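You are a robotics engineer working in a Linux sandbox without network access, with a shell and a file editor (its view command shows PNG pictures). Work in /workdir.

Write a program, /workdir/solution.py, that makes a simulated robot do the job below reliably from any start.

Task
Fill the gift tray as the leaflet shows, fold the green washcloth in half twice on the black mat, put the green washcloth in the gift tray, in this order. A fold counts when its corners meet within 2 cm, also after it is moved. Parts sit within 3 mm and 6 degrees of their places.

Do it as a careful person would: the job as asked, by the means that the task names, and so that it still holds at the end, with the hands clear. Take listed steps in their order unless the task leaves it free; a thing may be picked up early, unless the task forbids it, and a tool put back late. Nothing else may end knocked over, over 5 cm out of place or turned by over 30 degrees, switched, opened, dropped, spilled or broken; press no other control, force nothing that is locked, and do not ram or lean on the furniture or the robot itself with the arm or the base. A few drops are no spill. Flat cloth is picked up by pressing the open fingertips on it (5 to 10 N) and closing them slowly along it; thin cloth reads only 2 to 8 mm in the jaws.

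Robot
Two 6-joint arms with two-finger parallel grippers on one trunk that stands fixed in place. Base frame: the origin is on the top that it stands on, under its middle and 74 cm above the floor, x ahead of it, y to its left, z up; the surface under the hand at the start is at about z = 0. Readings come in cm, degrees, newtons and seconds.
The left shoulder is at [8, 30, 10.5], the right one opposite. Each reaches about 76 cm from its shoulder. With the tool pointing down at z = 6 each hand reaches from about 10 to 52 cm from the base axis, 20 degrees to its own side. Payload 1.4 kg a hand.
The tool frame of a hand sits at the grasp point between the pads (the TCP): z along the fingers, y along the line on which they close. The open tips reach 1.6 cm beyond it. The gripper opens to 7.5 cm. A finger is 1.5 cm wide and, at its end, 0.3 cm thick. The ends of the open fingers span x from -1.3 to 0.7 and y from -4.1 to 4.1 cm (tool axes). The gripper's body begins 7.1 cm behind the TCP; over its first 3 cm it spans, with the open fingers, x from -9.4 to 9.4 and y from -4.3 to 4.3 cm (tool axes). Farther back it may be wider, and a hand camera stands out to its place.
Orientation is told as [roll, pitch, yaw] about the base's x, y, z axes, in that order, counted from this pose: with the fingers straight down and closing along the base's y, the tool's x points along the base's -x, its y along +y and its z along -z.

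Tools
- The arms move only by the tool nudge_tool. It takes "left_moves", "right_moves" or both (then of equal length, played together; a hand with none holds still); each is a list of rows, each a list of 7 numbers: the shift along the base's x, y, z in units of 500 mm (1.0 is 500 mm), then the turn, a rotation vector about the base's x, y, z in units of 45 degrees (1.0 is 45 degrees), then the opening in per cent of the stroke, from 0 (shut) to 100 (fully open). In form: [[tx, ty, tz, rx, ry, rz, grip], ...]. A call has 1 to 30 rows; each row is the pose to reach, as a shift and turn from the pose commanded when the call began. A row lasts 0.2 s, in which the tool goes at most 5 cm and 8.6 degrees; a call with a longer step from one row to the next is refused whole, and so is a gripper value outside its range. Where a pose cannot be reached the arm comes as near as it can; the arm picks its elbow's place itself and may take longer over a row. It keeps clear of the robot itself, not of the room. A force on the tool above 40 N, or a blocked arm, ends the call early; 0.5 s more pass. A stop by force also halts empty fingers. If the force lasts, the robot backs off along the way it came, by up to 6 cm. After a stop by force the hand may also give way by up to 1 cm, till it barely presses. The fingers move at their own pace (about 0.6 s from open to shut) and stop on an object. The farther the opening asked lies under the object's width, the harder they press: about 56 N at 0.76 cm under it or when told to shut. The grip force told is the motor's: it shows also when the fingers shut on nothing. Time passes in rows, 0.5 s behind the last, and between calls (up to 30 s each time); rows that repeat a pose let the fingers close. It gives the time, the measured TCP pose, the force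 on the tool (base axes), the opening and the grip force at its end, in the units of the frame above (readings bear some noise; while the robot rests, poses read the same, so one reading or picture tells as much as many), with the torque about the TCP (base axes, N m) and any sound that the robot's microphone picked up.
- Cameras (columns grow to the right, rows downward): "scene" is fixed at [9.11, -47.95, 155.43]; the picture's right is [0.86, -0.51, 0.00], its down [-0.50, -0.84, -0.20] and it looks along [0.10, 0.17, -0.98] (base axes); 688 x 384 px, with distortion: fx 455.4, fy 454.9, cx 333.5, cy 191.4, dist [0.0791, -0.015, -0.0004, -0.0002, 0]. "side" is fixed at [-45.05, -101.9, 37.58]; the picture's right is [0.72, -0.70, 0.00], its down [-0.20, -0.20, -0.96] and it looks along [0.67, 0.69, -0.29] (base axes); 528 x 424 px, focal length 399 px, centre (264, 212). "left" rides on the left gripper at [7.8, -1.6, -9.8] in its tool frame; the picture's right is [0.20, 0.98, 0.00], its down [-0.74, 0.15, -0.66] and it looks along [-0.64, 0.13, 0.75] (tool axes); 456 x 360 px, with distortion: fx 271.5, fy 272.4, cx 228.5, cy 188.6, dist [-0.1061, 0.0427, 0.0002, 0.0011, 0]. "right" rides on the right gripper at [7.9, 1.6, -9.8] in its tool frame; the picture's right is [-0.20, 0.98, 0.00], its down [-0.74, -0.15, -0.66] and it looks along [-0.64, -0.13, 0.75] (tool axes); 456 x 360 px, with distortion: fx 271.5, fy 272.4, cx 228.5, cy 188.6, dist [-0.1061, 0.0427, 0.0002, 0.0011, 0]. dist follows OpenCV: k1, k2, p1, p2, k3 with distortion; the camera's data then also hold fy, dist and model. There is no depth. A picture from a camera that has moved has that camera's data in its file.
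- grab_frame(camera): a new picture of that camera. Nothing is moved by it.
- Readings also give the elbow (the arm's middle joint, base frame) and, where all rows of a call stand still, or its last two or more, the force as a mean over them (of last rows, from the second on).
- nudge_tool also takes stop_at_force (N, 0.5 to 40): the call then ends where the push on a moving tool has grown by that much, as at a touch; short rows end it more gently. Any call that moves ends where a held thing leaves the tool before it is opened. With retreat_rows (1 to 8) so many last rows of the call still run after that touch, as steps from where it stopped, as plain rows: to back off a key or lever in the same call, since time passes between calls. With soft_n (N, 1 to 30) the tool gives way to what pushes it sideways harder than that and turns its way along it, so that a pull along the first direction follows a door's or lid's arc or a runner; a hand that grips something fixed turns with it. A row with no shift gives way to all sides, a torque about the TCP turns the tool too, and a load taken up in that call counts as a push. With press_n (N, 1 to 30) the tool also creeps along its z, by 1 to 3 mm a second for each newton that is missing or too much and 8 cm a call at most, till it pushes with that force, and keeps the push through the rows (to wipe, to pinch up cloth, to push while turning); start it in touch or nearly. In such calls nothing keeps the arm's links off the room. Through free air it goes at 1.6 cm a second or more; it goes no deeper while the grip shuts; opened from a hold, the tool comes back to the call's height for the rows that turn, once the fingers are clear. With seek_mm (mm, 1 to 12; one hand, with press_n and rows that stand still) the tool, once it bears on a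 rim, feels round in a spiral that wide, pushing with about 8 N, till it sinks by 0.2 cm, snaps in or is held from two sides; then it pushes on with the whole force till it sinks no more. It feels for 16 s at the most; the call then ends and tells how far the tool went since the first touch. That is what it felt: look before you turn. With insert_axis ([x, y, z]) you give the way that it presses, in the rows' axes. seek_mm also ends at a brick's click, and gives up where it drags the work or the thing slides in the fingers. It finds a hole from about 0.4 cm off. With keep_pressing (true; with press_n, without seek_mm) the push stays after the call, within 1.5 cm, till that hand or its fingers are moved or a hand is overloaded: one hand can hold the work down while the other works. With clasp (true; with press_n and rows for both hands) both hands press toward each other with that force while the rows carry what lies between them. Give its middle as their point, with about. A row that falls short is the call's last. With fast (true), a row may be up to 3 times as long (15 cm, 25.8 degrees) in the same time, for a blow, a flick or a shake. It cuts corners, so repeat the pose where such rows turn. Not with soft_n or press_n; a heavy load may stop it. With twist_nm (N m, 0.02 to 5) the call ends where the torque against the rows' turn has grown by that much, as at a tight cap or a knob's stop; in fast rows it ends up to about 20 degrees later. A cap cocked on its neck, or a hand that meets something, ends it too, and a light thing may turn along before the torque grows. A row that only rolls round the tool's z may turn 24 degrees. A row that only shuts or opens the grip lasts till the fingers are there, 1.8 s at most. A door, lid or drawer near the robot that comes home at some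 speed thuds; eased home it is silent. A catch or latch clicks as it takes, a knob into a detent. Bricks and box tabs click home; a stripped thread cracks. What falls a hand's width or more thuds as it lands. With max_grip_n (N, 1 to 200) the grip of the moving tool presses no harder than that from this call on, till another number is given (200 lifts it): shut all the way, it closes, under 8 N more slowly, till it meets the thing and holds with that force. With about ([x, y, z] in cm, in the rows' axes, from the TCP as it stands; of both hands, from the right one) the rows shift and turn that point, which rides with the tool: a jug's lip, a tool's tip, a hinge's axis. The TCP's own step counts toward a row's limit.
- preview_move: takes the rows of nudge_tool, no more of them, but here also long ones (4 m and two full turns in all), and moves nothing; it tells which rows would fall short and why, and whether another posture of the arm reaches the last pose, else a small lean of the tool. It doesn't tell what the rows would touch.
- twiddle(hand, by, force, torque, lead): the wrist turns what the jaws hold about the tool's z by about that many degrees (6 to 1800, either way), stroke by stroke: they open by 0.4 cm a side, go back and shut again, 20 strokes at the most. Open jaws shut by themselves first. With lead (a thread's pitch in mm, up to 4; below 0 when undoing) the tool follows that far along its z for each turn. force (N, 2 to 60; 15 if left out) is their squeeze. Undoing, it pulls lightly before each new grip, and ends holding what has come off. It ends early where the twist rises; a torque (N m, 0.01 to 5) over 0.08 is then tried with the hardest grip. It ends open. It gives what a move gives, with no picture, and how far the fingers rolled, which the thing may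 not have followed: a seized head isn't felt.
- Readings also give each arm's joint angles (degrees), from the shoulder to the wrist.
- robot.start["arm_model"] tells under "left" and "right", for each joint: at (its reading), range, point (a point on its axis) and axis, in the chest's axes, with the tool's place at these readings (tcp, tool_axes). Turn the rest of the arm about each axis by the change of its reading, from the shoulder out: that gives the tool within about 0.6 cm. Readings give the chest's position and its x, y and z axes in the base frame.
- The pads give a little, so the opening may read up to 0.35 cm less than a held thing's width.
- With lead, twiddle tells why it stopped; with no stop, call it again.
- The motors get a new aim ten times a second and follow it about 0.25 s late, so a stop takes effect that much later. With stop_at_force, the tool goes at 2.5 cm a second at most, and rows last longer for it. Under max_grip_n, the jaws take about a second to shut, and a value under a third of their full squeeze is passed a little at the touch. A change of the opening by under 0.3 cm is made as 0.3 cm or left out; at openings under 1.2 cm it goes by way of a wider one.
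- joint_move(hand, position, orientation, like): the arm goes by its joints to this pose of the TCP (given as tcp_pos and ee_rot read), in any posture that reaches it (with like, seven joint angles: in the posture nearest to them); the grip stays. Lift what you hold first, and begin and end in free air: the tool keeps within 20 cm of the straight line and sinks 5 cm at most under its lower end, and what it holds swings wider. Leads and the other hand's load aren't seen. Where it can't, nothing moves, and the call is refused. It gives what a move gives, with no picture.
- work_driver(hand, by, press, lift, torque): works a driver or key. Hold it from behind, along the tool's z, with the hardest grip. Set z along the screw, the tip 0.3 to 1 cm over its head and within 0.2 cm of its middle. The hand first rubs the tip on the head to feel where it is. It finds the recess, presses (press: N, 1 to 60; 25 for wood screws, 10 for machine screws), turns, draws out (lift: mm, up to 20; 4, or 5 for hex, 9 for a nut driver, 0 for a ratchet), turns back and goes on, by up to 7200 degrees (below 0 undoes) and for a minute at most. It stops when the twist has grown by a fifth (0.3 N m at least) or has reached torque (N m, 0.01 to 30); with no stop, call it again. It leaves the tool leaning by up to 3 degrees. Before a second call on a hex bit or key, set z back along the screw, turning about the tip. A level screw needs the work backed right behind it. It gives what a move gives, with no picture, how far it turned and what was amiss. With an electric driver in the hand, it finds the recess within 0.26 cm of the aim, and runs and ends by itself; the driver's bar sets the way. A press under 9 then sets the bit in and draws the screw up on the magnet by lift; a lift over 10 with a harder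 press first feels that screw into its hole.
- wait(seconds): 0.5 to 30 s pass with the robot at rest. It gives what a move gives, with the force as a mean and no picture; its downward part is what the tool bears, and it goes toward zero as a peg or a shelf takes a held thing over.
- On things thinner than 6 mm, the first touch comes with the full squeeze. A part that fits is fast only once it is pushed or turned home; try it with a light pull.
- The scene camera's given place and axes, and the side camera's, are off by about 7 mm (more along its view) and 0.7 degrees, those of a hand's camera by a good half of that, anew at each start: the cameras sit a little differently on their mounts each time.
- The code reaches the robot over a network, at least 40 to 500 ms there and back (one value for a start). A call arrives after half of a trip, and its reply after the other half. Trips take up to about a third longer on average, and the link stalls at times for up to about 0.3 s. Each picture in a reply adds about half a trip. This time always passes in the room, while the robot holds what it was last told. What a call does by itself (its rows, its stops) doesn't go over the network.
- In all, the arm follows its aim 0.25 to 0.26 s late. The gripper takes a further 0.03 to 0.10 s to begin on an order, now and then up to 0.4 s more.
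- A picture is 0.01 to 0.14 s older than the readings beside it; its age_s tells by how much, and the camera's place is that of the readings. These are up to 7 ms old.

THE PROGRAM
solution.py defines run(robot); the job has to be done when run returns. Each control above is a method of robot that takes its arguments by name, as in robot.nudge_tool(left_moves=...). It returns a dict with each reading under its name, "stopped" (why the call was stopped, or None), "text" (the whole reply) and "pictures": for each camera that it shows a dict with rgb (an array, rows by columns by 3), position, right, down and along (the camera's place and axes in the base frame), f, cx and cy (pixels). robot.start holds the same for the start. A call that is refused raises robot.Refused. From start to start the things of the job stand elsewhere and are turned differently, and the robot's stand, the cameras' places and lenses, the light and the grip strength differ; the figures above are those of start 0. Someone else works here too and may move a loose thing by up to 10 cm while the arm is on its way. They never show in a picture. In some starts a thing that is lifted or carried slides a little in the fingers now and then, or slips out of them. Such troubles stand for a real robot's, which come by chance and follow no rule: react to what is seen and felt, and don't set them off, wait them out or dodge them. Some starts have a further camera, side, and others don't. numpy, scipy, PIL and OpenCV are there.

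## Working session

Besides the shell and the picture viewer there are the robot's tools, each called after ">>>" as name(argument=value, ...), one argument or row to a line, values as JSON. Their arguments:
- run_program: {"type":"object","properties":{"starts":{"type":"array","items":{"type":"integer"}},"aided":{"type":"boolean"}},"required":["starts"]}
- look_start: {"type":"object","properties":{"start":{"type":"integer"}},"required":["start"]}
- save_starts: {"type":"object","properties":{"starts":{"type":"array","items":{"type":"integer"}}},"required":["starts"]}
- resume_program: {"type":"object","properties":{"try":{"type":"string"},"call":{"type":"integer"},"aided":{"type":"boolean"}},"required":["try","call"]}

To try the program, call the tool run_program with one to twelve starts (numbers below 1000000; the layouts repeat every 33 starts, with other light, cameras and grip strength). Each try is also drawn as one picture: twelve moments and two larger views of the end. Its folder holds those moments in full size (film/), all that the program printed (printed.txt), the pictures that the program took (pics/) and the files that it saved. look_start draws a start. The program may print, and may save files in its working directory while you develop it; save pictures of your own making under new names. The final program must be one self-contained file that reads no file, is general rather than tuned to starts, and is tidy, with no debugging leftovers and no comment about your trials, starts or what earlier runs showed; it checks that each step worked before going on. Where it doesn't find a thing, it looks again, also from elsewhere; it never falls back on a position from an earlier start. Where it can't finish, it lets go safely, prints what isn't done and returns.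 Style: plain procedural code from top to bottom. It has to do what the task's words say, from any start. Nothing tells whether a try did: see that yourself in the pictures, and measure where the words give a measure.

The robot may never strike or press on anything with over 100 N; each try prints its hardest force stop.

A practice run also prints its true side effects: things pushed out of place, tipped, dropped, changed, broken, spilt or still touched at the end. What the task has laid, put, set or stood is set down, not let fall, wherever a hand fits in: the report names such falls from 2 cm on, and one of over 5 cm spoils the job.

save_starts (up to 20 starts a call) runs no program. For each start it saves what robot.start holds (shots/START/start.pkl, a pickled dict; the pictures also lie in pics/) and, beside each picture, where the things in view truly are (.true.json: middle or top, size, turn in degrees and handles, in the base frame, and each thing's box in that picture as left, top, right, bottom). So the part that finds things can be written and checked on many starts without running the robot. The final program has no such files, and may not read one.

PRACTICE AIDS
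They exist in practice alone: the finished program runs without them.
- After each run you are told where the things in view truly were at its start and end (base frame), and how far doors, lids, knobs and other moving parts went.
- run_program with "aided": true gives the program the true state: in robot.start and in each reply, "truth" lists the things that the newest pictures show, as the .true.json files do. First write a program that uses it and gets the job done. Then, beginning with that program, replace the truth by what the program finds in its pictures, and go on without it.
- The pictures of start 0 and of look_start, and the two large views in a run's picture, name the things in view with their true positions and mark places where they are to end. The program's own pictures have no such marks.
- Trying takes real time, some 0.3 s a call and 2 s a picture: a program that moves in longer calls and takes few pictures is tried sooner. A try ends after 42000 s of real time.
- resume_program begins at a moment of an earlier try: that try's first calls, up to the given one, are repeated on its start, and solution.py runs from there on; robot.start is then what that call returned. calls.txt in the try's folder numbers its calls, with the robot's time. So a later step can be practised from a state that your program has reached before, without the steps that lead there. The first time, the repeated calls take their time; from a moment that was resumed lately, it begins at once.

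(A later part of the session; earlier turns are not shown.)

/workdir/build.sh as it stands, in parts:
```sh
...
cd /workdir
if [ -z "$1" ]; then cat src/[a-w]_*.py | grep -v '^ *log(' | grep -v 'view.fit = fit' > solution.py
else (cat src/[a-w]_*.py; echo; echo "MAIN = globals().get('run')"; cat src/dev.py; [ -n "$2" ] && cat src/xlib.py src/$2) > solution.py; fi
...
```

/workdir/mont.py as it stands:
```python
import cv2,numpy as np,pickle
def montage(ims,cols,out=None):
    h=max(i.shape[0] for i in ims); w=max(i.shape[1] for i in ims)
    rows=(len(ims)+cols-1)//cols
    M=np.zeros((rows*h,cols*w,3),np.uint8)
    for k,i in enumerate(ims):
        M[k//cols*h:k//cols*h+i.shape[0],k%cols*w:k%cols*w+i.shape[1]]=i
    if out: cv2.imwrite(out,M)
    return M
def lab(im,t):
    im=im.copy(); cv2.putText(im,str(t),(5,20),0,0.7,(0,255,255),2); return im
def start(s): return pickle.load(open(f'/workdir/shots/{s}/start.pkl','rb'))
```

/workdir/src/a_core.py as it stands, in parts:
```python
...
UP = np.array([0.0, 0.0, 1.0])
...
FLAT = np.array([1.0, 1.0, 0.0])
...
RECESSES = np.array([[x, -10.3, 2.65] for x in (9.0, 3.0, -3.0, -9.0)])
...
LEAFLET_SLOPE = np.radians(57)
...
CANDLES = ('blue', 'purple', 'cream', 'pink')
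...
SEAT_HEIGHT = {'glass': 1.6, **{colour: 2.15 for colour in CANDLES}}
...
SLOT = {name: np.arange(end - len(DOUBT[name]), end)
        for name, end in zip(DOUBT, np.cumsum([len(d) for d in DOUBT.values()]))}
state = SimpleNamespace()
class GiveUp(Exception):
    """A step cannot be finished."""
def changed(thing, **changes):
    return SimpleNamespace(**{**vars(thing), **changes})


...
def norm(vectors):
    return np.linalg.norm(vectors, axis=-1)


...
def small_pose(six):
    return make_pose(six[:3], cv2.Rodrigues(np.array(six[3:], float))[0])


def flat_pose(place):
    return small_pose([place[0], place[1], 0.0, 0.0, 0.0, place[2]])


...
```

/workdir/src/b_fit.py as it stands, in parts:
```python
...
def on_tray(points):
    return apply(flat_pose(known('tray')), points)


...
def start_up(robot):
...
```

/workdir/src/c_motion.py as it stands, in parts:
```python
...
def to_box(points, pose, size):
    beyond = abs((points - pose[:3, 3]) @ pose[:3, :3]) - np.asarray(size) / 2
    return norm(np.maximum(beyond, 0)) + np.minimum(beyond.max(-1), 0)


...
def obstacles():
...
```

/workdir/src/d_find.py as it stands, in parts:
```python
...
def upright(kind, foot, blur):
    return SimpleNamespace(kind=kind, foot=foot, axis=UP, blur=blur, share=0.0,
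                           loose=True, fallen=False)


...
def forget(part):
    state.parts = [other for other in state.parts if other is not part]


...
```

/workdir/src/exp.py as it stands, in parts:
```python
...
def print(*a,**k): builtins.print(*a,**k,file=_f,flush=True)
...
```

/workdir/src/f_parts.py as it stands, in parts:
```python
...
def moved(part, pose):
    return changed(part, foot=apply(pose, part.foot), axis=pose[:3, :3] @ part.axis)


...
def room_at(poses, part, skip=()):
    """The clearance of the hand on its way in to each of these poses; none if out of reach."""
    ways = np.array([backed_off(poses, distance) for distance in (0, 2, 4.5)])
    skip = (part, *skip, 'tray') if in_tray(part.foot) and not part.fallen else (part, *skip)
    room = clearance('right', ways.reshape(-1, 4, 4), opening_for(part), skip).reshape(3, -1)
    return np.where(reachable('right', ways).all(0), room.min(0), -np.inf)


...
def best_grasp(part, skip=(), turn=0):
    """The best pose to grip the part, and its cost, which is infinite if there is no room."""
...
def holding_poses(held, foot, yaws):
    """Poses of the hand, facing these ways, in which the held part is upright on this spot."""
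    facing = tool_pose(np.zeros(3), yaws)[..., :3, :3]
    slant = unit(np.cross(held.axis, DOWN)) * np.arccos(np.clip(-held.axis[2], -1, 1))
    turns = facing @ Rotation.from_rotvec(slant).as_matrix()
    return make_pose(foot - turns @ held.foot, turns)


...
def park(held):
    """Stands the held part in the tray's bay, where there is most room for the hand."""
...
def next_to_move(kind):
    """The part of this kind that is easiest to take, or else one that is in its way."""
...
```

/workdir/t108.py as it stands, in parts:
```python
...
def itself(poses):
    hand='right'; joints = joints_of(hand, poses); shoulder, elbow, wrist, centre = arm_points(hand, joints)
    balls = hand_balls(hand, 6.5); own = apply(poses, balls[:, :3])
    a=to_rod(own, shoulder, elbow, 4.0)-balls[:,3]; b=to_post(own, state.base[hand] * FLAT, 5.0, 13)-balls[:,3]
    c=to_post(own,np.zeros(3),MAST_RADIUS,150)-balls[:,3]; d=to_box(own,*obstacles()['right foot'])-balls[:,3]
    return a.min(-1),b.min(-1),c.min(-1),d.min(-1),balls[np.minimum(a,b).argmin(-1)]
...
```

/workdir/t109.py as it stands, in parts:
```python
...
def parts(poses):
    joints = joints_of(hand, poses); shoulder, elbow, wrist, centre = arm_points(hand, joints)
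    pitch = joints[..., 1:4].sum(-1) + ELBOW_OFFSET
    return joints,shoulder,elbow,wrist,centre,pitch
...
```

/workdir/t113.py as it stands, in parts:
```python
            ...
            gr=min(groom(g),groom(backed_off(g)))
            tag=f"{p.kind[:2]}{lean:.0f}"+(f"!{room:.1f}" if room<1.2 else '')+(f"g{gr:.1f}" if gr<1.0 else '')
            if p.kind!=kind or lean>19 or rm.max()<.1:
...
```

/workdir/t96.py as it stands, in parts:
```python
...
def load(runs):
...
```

View /workdir/runs/050_start453/film.png

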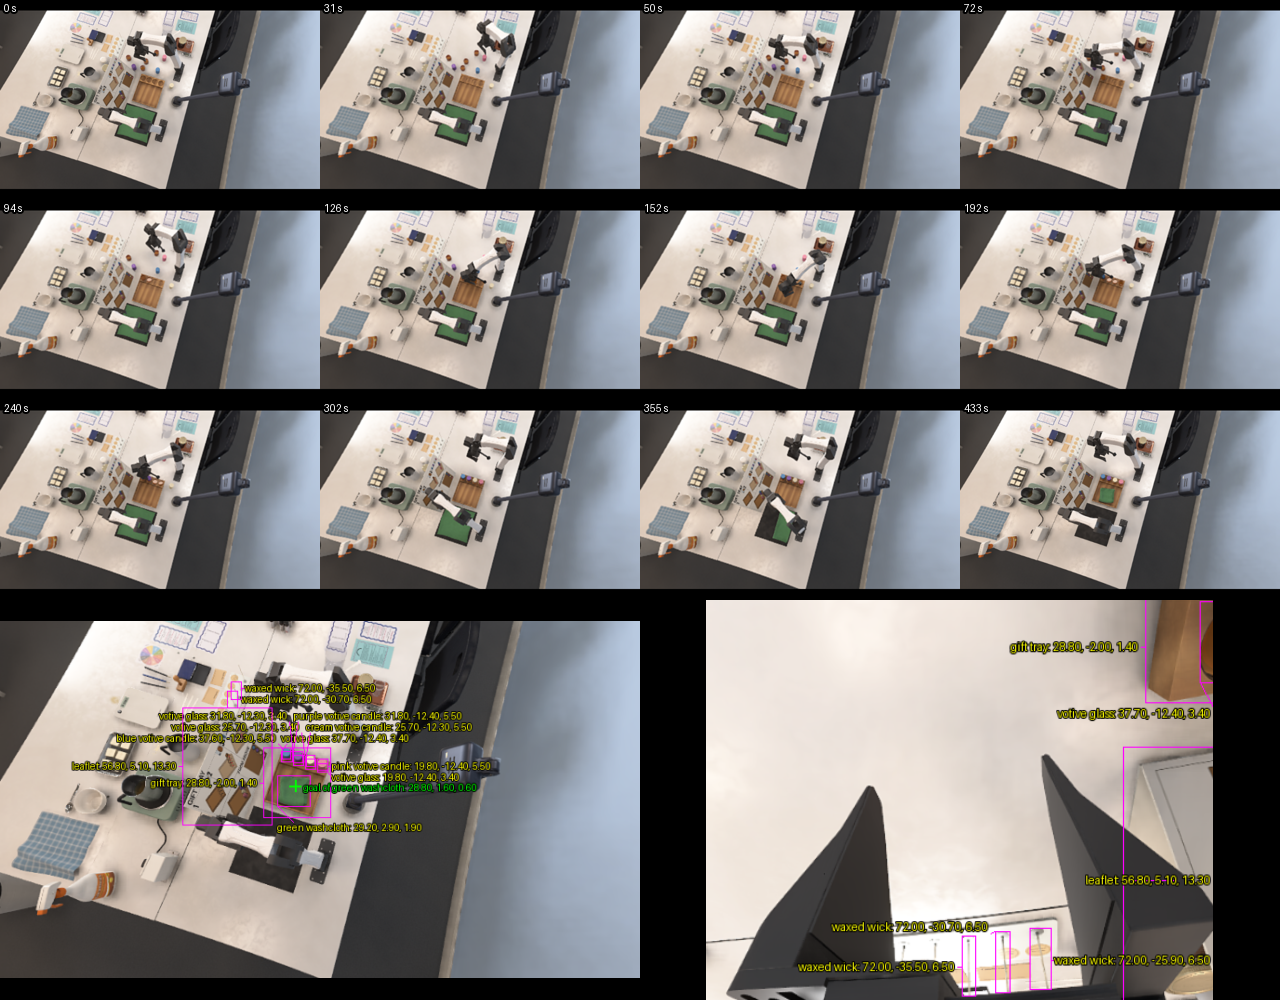

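```bash
cd /workdir; cat > t117.py <<'EOF'
import pickle, numpy as np, itertools
L=pickle.load(open('layouts.pkl','rb'))
for name,sel in (('std',[s for s in range(33) if s not in (13,19,24)]),('shift',[13,19,24])):
    P=np.array([[x,y] for s in sel for k,x,y in L[s]]); r=np.hypot(P[:,0]-6,P[:,1]+30)
    d=[min(np.hypot(a[1]-b[1],a[2]-b[2]) for a,b in itertools.combinations(L[s],2)) for s in sel]
    print(name,'x',P[:,0].min(),P[:,0].max(),'y',P[:,1].min(),P[:,1].max(),'r',np.sort(r)[:6].round(1),np.sort(r)[-6:].round(1),'spacing',np.sort(d).round(1)[:10])
    print(np.round(P[np.argsort(r)[:10]],1).tolist())
    print(np.round(P[np.argsort(-P[:,1])[:16]],1).tolist())
EOF
python3 t117.py
```

```text
std x 0.0 63.3 y -73.0 -40.8 r [12.2 13.1 13.2 13.2 13.9 14.4] [58.8 59.6 60.2 60.5 62.4 63.3] spacing [6.8 7.2 7.3 7.3 7.4 7.5 7.6 7.6 7.9 7.9]
[[11.7, -40.8], [4.1, -43.0], [4.7, -43.1], [9.9, -42.6], [4.7, -43.8], [0.4, -43.3], [4.7, -44.6], [7.7, -46.2], [0.5, -45.8], [6.4, -47.1]]
[[11.7, -40.8], [9.9, -42.6], [4.1, -43.0], [4.7, -43.1], [0.4, -43.3], [4.7, -43.8], [4.7, -44.6], [0.5, -45.8], [7.7, -46.2], [6.4, -47.1], [2.8, -47.3], [7.7, -47.7], [5.5, -47.8], [6.9, -48.9], [7.6, -49.4], [46.8, -50.1]]
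shift x -4.0 58.9 y -42.2 -12.8 r [12.  15.2 16.2 17.1 17.5 17.8] [36.6 40.2 43.4 45.2 49.5 52.9] spacing [7.7 8.  8.5]
[[16.7, -24.6], [21.2, -30.0], [19.0, -39.6], [11.4, -13.8], [9.3, -12.8], [22.0, -37.7], [11.7, -13.1], [-4.0, -13.9], [24.4, -38.7], [24.9, -22.3]]
[[9.3, -12.8], [11.7, -13.1], [11.4, -13.8], [-4.0, -13.9], [50.1, -20.2], [27.4, -20.6], [40.4, -20.9], [41.8, -22.2], [24.9, -22.3], [54.9, -22.4], [26.7, -23.9], [35.7, -24.2], [16.7, -24.6], [49.3, -26.6], [58.9, -28.3], [21.2, -30.0]]
```

```bash
cd /workdir; cat > t118.py <<'EOF'
import sys,glob,pickle,time
from mont import start
for f in sorted(glob.glob('src/[a-w]_*.py')): exec(compile(open(f).read(),f,'exec'))
def log(*a): pass
seed,N,dy=int(sys.argv[1]),int(sys.argv[2]),float(sys.argv[3])
rng=np.random.default_rng(seed); st=start(0); bad=0; parks=0; tight=0
for s in range(N):
    start_up(SimpleNamespace(start=st)); state.estimate[SLOT['tray']]=[28.8,-32+dy,0]; state.estimate[SLOT['mat']]=[29.8,1.5+dy,0]
    state.leaflet=flat_pose([47.6,-25+dy,0])@small_pose([0,0,0,0,-LEAFLET_SLOPE,0])
    P=[]
    while len(P)<8:
        p=np.array([rng.uniform(0 if dy==0 else -4,63.5),rng.uniform(-73,-40)+dy,0]); r=norm((p-state.base['right'])[:2]); ob=obstacles()
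        if not 12<=r<=63.5 or to_box(p,*ob['tray'])<3.9 or (p[0]>43.5 and p[1]>-50+dy) or to_box(p,*ob['right foot'])<2.55 or norm(p)<12: continue
        if all(norm(p-q)>6.8 for q in P): P.append(p)
    state.parts=[upright(k,p,0) for k,p in zip(['glass']*4+list(CANDLES),P)]; o=[]
    try:
      for kinds in (['glass']*4,list(CANDLES)):
        for r,kind in enumerate(kinds):
          for _ in range(8):
            p=next_to_move(kind); g,c=best_grasp(p); room=room_at(g[None],p)[0]; forget(p); held=moved(p,np.linalg.inv(g)); lean=np.degrees(np.arccos(-held.axis[2]))
            spot=RECESSES[r]*FLAT+UP*SEAT_HEIGHT[kind]; rm=room_at(holding_poses(held,on_tray(spot),np.array([0,10,-10,20,-20])),held,('tray',))
            tag=f"{p.kind[:2]}{lean:.0f}"+(f"!{room:.1f}@{p.foot[0]:.1f},{p.foot[1]:.1f}" if room<0.5 else '')
            tight+=room<0.5
            if p.kind!=kind or lean>19 or rm.max()<.1:
                def set_down(held,spot,rim,yaw):
                    state.parts.append(changed(p,foot=on_tray(spot))); o.append(tag+'P')
                park(held); parks+=1; continue
            if len(tag)>4: o.append(tag)
            p.foot=on_tray(spot); p.loose=False; state.parts.append(p); break
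          else: raise GiveUp('loop')
    except GiveUp as e: o.append('FAIL '+str(e)+' '+str([(q.kind,*q.foot[:2].round(1).tolist()) for q in state.parts if q.loose])); bad+=1
    if any('!' in t or 'FAIL' in t for t in o): print(s,*o,flush=True)
print('dy',dy,'N',N,'bad',bad,'parks',parks,'tight',tight)
EOF
export OMP_NUM_THREADS=1 OPENBLAS_NUM_THREADS=1; (timeout 550 python3 t118.py 1 60 0 > /tmp/r1.txt 2>&1 &) ; timeout 550 python3 t118.py 2 40 30 > /tmp/r2.txt 2>&1; sleep 5; cat /tmp/r1.txt; echo; cat /tmp/r2.txt
```

```text
10 gl41P gl53!0.4@58.7,-51.1P
21 bl21P cr33P pi53!0.4@60.1,-50.7P
31 gl25P cr53!0.4@60.5,-50.4P
```

```bash
sleep 30; cat /tmp/r1.txt; echo; cat /tmp/r2.txt; ps aux | grep t118 | head
```

```text
10 gl41P gl53!0.4@58.7,-51.1P
21 bl21P cr33P pi53!0.4@60.1,-50.7P
31 gl25P cr53!0.4@60.5,-50.4P

agent    22289  0.0  0.0   4320  2624 ?        S    03:44   0:00 grep t118
```

```bash
cd /workdir; sed -i "s/    if any('!' in t or 'FAIL' in t for t in o): print(s,\*o,flush=True)/    print(s,*o,flush=True)/" t118.py; export OMP_NUM_THREADS=1 OPENBLAS_NUM_THREADS=1; (python3 t118.py 3 150 0 > /tmp/r1.txt 2>&1 &) ; python3 t118.py 4 100 30 > /tmp/r2.txt 2>&1; echo finished
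```

```text
Still running in the background as job /tmp/bash_jobs.1000/83099b96ae65 (pid 22304).
```

```bash
cd /workdir; cat src/b_fit.py; wc -l /tmp/r1.txt /tmp/r2.txt; grep -h '!\|FAIL' /tmp/r1.txt /tmp/r2.txt
```

```text
# ---------------------------------------------------------------- pictures

def given_pose(picture):
    return make_pose(picture['position'],
                     np.column_stack([picture['right'], picture['down'], picture['along']]))


def make_view(camera, picture):
    """A picture with its lens, its best known pose, and which pixels the hand hides."""
    rgb = np.asarray(picture['rgb'], np.float32)[..., :3]
    lens = np.array([[picture['f'], 0, picture['cx']],
                     [0, picture.get('fy', picture['f']), picture['cy']], [0, 0, 1.0]])
    gains = white_balance(camera, rgb)
    view = SimpleNamespace(camera=camera, rgb=rgb * gains, lens=lens,
                           dist=np.array(picture.get('dist', np.zeros(5)), float),
                           given=given_pose(picture), hidden=np.zeros(rgb.shape[:2], np.uint8))
    soft = cv2.GaussianBlur(view.rgb, (0, 0), 0.7) / 255
    view.glare = (soft > 0.97 * gains).any(-1)
    view.hsv = cv2.cvtColor(np.minimum(soft, gains.min()), cv2.COLOR_RGB2HSV)
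    if camera in SIDE:
        view.read = view.given @ np.linalg.inv(state.mount[camera])
        view.gap = finger_gap(camera)
        for hull in hand_hulls(view.gap):
            cover(view.hidden, view, apply(np.linalg.inv(camera_in_tool(camera)), hull), 5)
    view.pose = camera_pose(view, state.estimate, np.zeros(6))
    return view


def look(camera):
    return make_view(camera, state.robot.grab_frame(camera=camera)['pictures'][camera])


def white_balance(camera, rgb):
    """Channel gains that make the table grey, from all of this camera's pictures so far.

    A cast is warm or cool, so the green of anything grey lies midway between its red and blue.
    """
    pixels = cv2.blur(rgb, (5, 5))[::6, ::6].reshape(-1, 3)
    pixels = pixels[(pixels.min(1) > 90) & (pixels.max(1) < 245)]
    pixels = pixels[abs(np.log(pixels) @ [-1, 2, -1]) < 0.25]
    earlier = gains = state.gains.get(camera, np.ones((1, 3), np.float32))
    for least in (0.62, 0.72, 0.72):
        balanced = pixels * np.median(gains, 0)
        grey = pixels[balanced.min(1) > least * balanced.max(1)]
        gains = np.vstack([earlier, grey.mean(1, keepdims=True) / grey])[-20000:]
    state.gains[camera] = gains
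    return np.median(gains, 0)


def camera_in_tool(hand, estimate=None):
    estimate = state.estimate if estimate is None else estimate
    return state.mount[hand] @ small_pose(estimate[SLOT[hand + ' camera']])


def camera_pose(view, estimate, play):
    if view.camera not in SIDE:
        return view.given @ small_pose(estimate[SLOT[view.camera + ' camera']] + 0.1 * play)
    tool = true_from_read(view.camera, view.read, estimate[SLOT[view.camera]])
    return tool @ small_pose(play) @ camera_in_tool(view.camera, estimate)


def tool_in(view):
    """Where the hand truly was when its camera took this picture."""
    return view.pose @ np.linalg.inv(camera_in_tool(view.camera))


def project(view, points):
    """Pixels of points given in the camera's frame; far off the picture if out of view."""
    flat = np.clip(points[..., :2] / np.maximum(points[..., 2:], 0.05), -30, 30)
    x, y = flat[..., 0], flat[..., 1]
    k1, k2, p1, p2, k3 = view.dist
    r2 = np.minimum(x * x + y * y, 2.0)
    gain = 1 + r2 * (k1 + r2 * (k2 + r2 * k3))
    bent = np.stack([x * gain + 2 * p1 * x * y + p2 * (r2 + 2 * x * x),
                     y * gain + 2 * p2 * x * y + p1 * (r2 + 2 * y * y)], -1)
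    return bent * view.lens[[0, 1], [0, 1]] + view.lens[:2, 2]


def pixels_of(view, points):
    return project(view, (np.asarray(points) - view.pose[:3, 3]) @ view.pose[:3, :3])


def sample(image, pixels, outside=0.0):
    where = pixels.reshape(len(pixels), -1, 2).astype(np.float32)
    values = cv2.remap(image, where, None, cv2.INTER_LINEAR, borderValue=(outside,) * 4)
    return values.reshape(pixels.shape[:-1] + image.shape[2:])


def in_sight(view, pixels):
    return sample(view.hidden.astype(np.float32), pixels, 1.0) < 0.01


def cover(mask, view, points, margin):
    """Marks the outline of a convex body, given in the camera's frame."""
    halfway = (points[:, None] + points) / 2
    outline = cv2.convexHull(project(view, halfway.reshape(-1, 3)).round().astype(np.int32))
    cv2.fillConvexPoly(mask, outline, 1)
    if margin:
        cv2.polylines(mask, [outline], True, 1, 2 * margin)


def hand_hulls(gap):
    """Convex pieces of the fingers and the palm, in the tool's frame."""
    tip = [[0.7, 0, 1.4], [-0.6, 0, 1.4], [0.7, 0.3, 1.4], [0.8, 0.7, -1.4], [0.8, 0, -2.2],
           [-3.3, 0, -2.2]]
    root = [[0.8, 0.7, -1.4], [0.8, 0, -1.4], [-3.3, 0, -2.2], [0.9, 2.2, -4.9], [0.9, 2.0, -6.8],
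            [0.9, 0, -6.8], [-6, 0, -4.6], [-9.4, 0, -5.6], [-9.4, 2.0, -6.8]]
    palm = [[x, y, z] for x in (-9, 0.3) for y in (-5, 5) for z in (-6.8, -9)]
    return [(np.array(piece) + [0, gap / 2, 0]) * [1, side, 1]
            for piece in (tip, root) for side in (1, -1)] + [np.array(palm)]


# ---------------------------------------------------------------- fitting edges
# An outline is an array with a row for each edge point: its place, the edge's direction,
# the direction across it, and the mix of red, green and blue that grows along the latter.

BRIGHTER = np.array([0.3, 0.5, 0.2])
LESS_BROWN = np.array([-0.5, 0.0, 1.0])


def straight_edge(first, last, across, tint, count):
    points = np.linspace(first, last, 2 * count + 1)[1::2]
    common = np.array([unit(points[-1] - points[0]), across, tint])
    return np.concatenate([points[:, None], np.tile(common, (count, 1, 1))], 1)


def round_edge(centre, radius, tint, count):
    outward, sideways = arm_plane(np.linspace(0, 2 * np.pi, count, endpoint=False))
    return np.stack([centre + radius * outward, sideways, outward, np.tile(tint, (count, 1))], 1)


def box_edge(size, eye, tint):
    """The outline of a flat box as seen from the eye."""
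    edges = []
    for outward, sideways in zip(*arm_plane(np.arange(4) * np.pi / 2)):
        middle, half = outward * size / 2, sideways * size * 0.485
        if (eye - middle) @ outward < 0:
            middle = middle + UP * size[2]
        edges.append(straight_edge(middle - half, middle + half, outward, tint, 48))
    return np.concatenate(edges)


def placed(pose, outline):
    result = outline.copy()
    result[:, :3] = outline[:, :3] @ pose[:3, :3].T
    result[:, 0] += pose[:3, 3]
    return result


def in_picture(view, outline):
    """Pixels of an outline given in the camera's frame, and the directions across it."""
    pixels = project(view, outline[:, 0])
    along = unit(project(view, outline[:, 0] + 0.01 * outline[:, 1]) - pixels)
    across = along[:, ::-1] * [-1, 1]
    outward = project(view, outline[:, 0] + 0.01 * outline[:, 2]) - pixels
    return pixels, across * np.sign((across * outward).sum(1))[:, None]


def find_edges(image, pixels, across, tint, reach):
    """How far across from each pixel the steepest rise lies, and how steep it is."""
    steps = np.arange(-reach - 1, reach + 1.01, 0.5)
    along = across[:, ::-1] * [-1, 1]
    line = pixels[:, None] + steps[:, None] * across[:, None]
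    colours = sum(sample(image, line + side * along[:, None]) for side in (-1.5, 0, 1.5)) / 3
    profile = (colours * tint[:, None]).sum(-1)
    slope = profile[:, 2:] - profile[:, :-2]
    best = np.clip(slope.argmax(1), 1, slope.shape[1] - 2)
    before, peak, after = (slope[np.arange(len(best)), best + k] for k in (-1, 0, 1))
    fine = (before - after) / np.minimum(2 * (before - 2 * peak + after), -1e-9)
    return steps[best + 1] + 0.5 * np.clip(fine, -1, 1), peak


def sweep_edges(view, pixels, across, tint, reach):
    """The shift and roll of the picture that best lays all points on edges, as their offsets."""
    soft = cv2.GaussianBlur(view.rgb, (0, 0), 1 + reach / 20)
    free = (1 - view.hidden)[..., None]
    slope_x, slope_y = np.gradient(soft, axis=1) * free, np.gradient(soft, axis=0) * free
    steps = np.linspace(-reach, reach, 25)
    shifts = np.stack(np.meshgrid(steps, steps), -1).reshape(-1, 1, 2)
    rolled = (pixels - pixels.mean(0))[:, ::-1] * [-1, 1]
    best_score, best = -np.inf, None
    for roll in np.radians(np.arange(-6, 6.1, 2)):
        moves = shifts + roll * rolled
        slope = (sample(slope_x, pixels + moves) * across[:, :1]
                 + sample(slope_y, pixels + moves) * across[:, 1:])
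        score = np.clip((slope * tint).sum(-1), -2, 2).sum(1)
        if score.max() > best_score:
            best_score, best = score.max(), moves[score.argmax()]
    return (best * across).sum(1)


def fit_outline(view, outline_for, guess, doubt, reaches, sweep=0, image=None, start=None):
    """Finds the values that lay outline_for(values), in the camera's frame, on the edges.

    Returns the values, their covariance, and how many of the points in sight fit.
    """
    image = cv2.GaussianBlur(view.rgb if image is None else image, (0, 0), 0.7)
    values, prior = guess if start is None else start, np.linalg.inv(doubt)
    for stage, reach in enumerate(([reaches[0]] if sweep else []) + list(reaches)):
        outline = outline_for(values)
        pixels, across = in_picture(view, outline)
        seen = in_sight(view, pixels)
        if seen.sum() < 8:
            return SimpleNamespace(values=guess, doubt=doubt, count=0, share=0.0)
        pixels, across, tint = pixels[seen], across[seen], outline[seen, 3]
        if sweep and stage == 0:
            offsets, trust = sweep_edges(view, pixels, across, tint, sweep), 1.0
        else:
            offsets, slope = find_edges(image, pixels, across, tint, reach)
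            edges = pixels + offsets[:, None] * across
            trust = np.clip((slope - 1) / 5, 0, 1) * in_sight(view, edges)
        effect = np.column_stack([
            ((project(view, outline_for(values + step)[seen, 0]) - pixels) * across).sum(1) / 1e-5
            for step in 1e-5 * np.eye(len(values))])
        change, width = np.zeros(len(values)), reach / 3
        for _ in range(5):
            weight = trust / (1 + ((offsets - effect @ change) / width) ** 2) / (2 * width) ** 2
            normal = effect.T @ (effect * weight[:, None]) + prior
            pull = effect.T @ (weight * offsets) - prior @ (values - guess)
            change = np.linalg.solve(normal, pull)
        values = values + change
    fits = (abs(offsets - effect @ change) < 1.0) & (trust > 0.2)
    return SimpleNamespace(values=values, doubt=np.linalg.inv(normal), count=fits.sum(),
                           share=fits.mean())


# ---------------------------------------------------------------- calibration

def on_tray(points):
    return apply(flat_pose(known('tray')), points)


def from_tray(points):
    return apply(np.linalg.inv(flat_pose(known('tray'))), points)


def on_mat(points):
    return apply(flat_pose(known('mat')), points)


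def from_mat(points):
    return apply(np.linalg.inv(flat_pose(known('mat'))), points)


def absorb(slots, fit):
    """Takes a fit of these slots of the estimate over, and what follows for the others."""
    count, before = len(slots), state.doubt[np.ix_(slots, slots)]
    gain = state.doubt[:, slots] @ np.linalg.inv(before)
    state.estimate = state.estimate + gain @ (fit.values[:count] - state.estimate[slots])
    doubt = state.doubt - gain @ (before - fit.doubt[:count, :count]) @ gain.T
    state.doubt = (doubt + doubt.T) / 2


def doubt_tray(distance):
    """Allows for the tray having been pushed by about this much."""
    state.doubt[SLOT['tray'], SLOT['tray']] += np.square([distance, distance, distance / 20])


def finger_outline(gap):
    """Those edges of the fingers that the hand's camera sees against the background."""
    pieces = [([0.678, 0.299, 1.18], [0.775, 0.661, -1.32], [0, 1, 0], 10),
              ([0.784, 0.768, -1.67], [0.836, 1.9, -4.52], [0, 1, 0], 12),
              ([-0.75, 0, 1.17], [-3.1, 0, -2.03], [0, -1, 0], 12),
              ([0.45, 0, 1.38], [-0.35, 0, 1.41], [0, -1, 0], 4),
              ([0.67, 0.11, 1.38], [0.67, 0.16, 1.38], [0, 0, 1], 2)]
    aside = np.array([0, gap / 2, 0])
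    return np.concatenate([
        straight_edge((first + aside) * side, (last + aside) * side, across * side, BRIGHTER, count)
        for side in np.array([[1, 1, 1], [1, -1, 1]]) for first, last, across, count in pieces])


def register_fingers(view):
    """Finds from the open fingers' outline how the camera sits on the hand."""
    hand, outline = view.camera, finger_outline(view.gap)
    slots = SLOT[hand + ' camera']
    bare = changed(view, hidden=np.zeros_like(view.hidden))
    fit = fit_outline(
        bare, lambda mount: placed(np.linalg.inv(state.mount[hand] @ small_pose(mount)), outline),
        state.estimate[slots], state.doubt[np.ix_(slots, slots)], (25, 16, 10, 6, 3, 2, 2),
        image=np.repeat(view.rgb.max(2, keepdims=True), 3, 2))
    if fit.share > 0.7:
        absorb(slots, fit)
    return fit.share > 0.7


def tray_outline(eye):
    edges = [box_edge(TRAY_SIZE, eye, LESS_BROWN)]
    if eye[1] < STRIP_EDGE:
        end = np.array([TRAY_SIZE[0] / 2 - TRAY_WALL, STRIP_EDGE, TRAY_SIZE[2]])
        edges.append(straight_edge(end * [-1, 1, 1], end, [0, -1, 0], BRIGHTER, 40))
    for centre, glass in zip(RECESSES, state.seated):
        if glass is None:
            rim = round_edge(centre, RECESS_RADIUS, BRIGHTER, 40)
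            to_eye = eye - rim[:, 0]
            edges.append(rim[(to_eye * rim[:, 2]).sum(1) < 0.9 * to_eye[:, 2]])
    return np.concatenate(edges)


def register(view):
    """Refines the view's pose and the whole estimate by the tray's and the mat's edges."""
    names = [view.camera + ' camera', 'tray', 'mat'] + [view.camera] * (view.camera in SIDE)
    slots = np.concatenate([SLOT[name] for name in names])
    eye = view.pose[:3, 3]
    outlines = {'tray': tray_outline(from_tray(eye)),
                'mat': box_edge(MAT_SIZE, from_mat(eye), BRIGHTER)}

    def outline_for(values):
        estimate = state.estimate.copy()
        estimate[slots] = values[:-6]
        into_camera = np.linalg.inv(camera_pose(view, estimate, values[-6:]))
        return np.concatenate([placed(into_camera @ flat_pose(estimate[SLOT[name]]), outline)
                               for name, outline in outlines.items()])

    doubt = np.diag(np.r_[np.zeros(len(slots)), np.square(PLAY)])
    doubt[:-6, :-6] = state.doubt[np.ix_(slots, slots)]
    guess, bare = np.r_[state.estimate[slots], np.zeros(6)], without(view, state.parts)
    sweep, known_before = 45 if view.camera in SIDE else 8, view.camera in state.registered
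    draws = np.random.default_rng(0).multivariate_normal(guess, doubt, 1 if known_before else 8)
    fit = None
    for start, reach in [(guess, 0)] * known_before + [(start, sweep) for start in [guess, *draws]]:
        tried = fit_outline(bare, outline_for, guess, doubt, (12, 9, 6, 4, 2.5, 2, 2), reach,
                            start=start)
        if fit is None or (tried.count >= 40
                           and tried.count * tried.share > 1.1 * fit.count * fit.share):
            fit, enough = tried, 40 if reach else 20
        if fit.share > 0.82 or fit.count <= 40 * fit.share:
            break
    view.fit = fit
    if fit.count < enough or fit.share < 0.62:
        return False
    absorb(slots, fit)
    state.registered.add(view.camera)
    view.pose = camera_pose(view, state.estimate, fit.values[-6:])
    return True


def start_up(robot):
    start = robot.start
    state.robot, state.reading = robot, start
    state.base = {hand: start['arm_model'][hand]['point'][0] * FLAT + start['chest position']
                  for hand in SIDE}
    state.mount = {hand: np.linalg.inv(read_pose(hand)) @ given_pose(start['pictures'][hand])
                   for hand in SIDE}
    state.home = {hand: read_pose(hand) for hand in SIDE}
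    state.opening = {hand: finger_gap(hand) for hand in SIDE}
    state.doubt = np.diag(np.square(np.concatenate(list(DOUBT.values()))))
    state.estimate = np.zeros(len(state.doubt))
    state.gains, state.registered = {}, set()
    state.parts, state.leaflet = [], None
    state.seated = [None] * len(RECESSES)


 34 /tmp/r1.txt
 37 /tmp/r2.txt
 71 total
```

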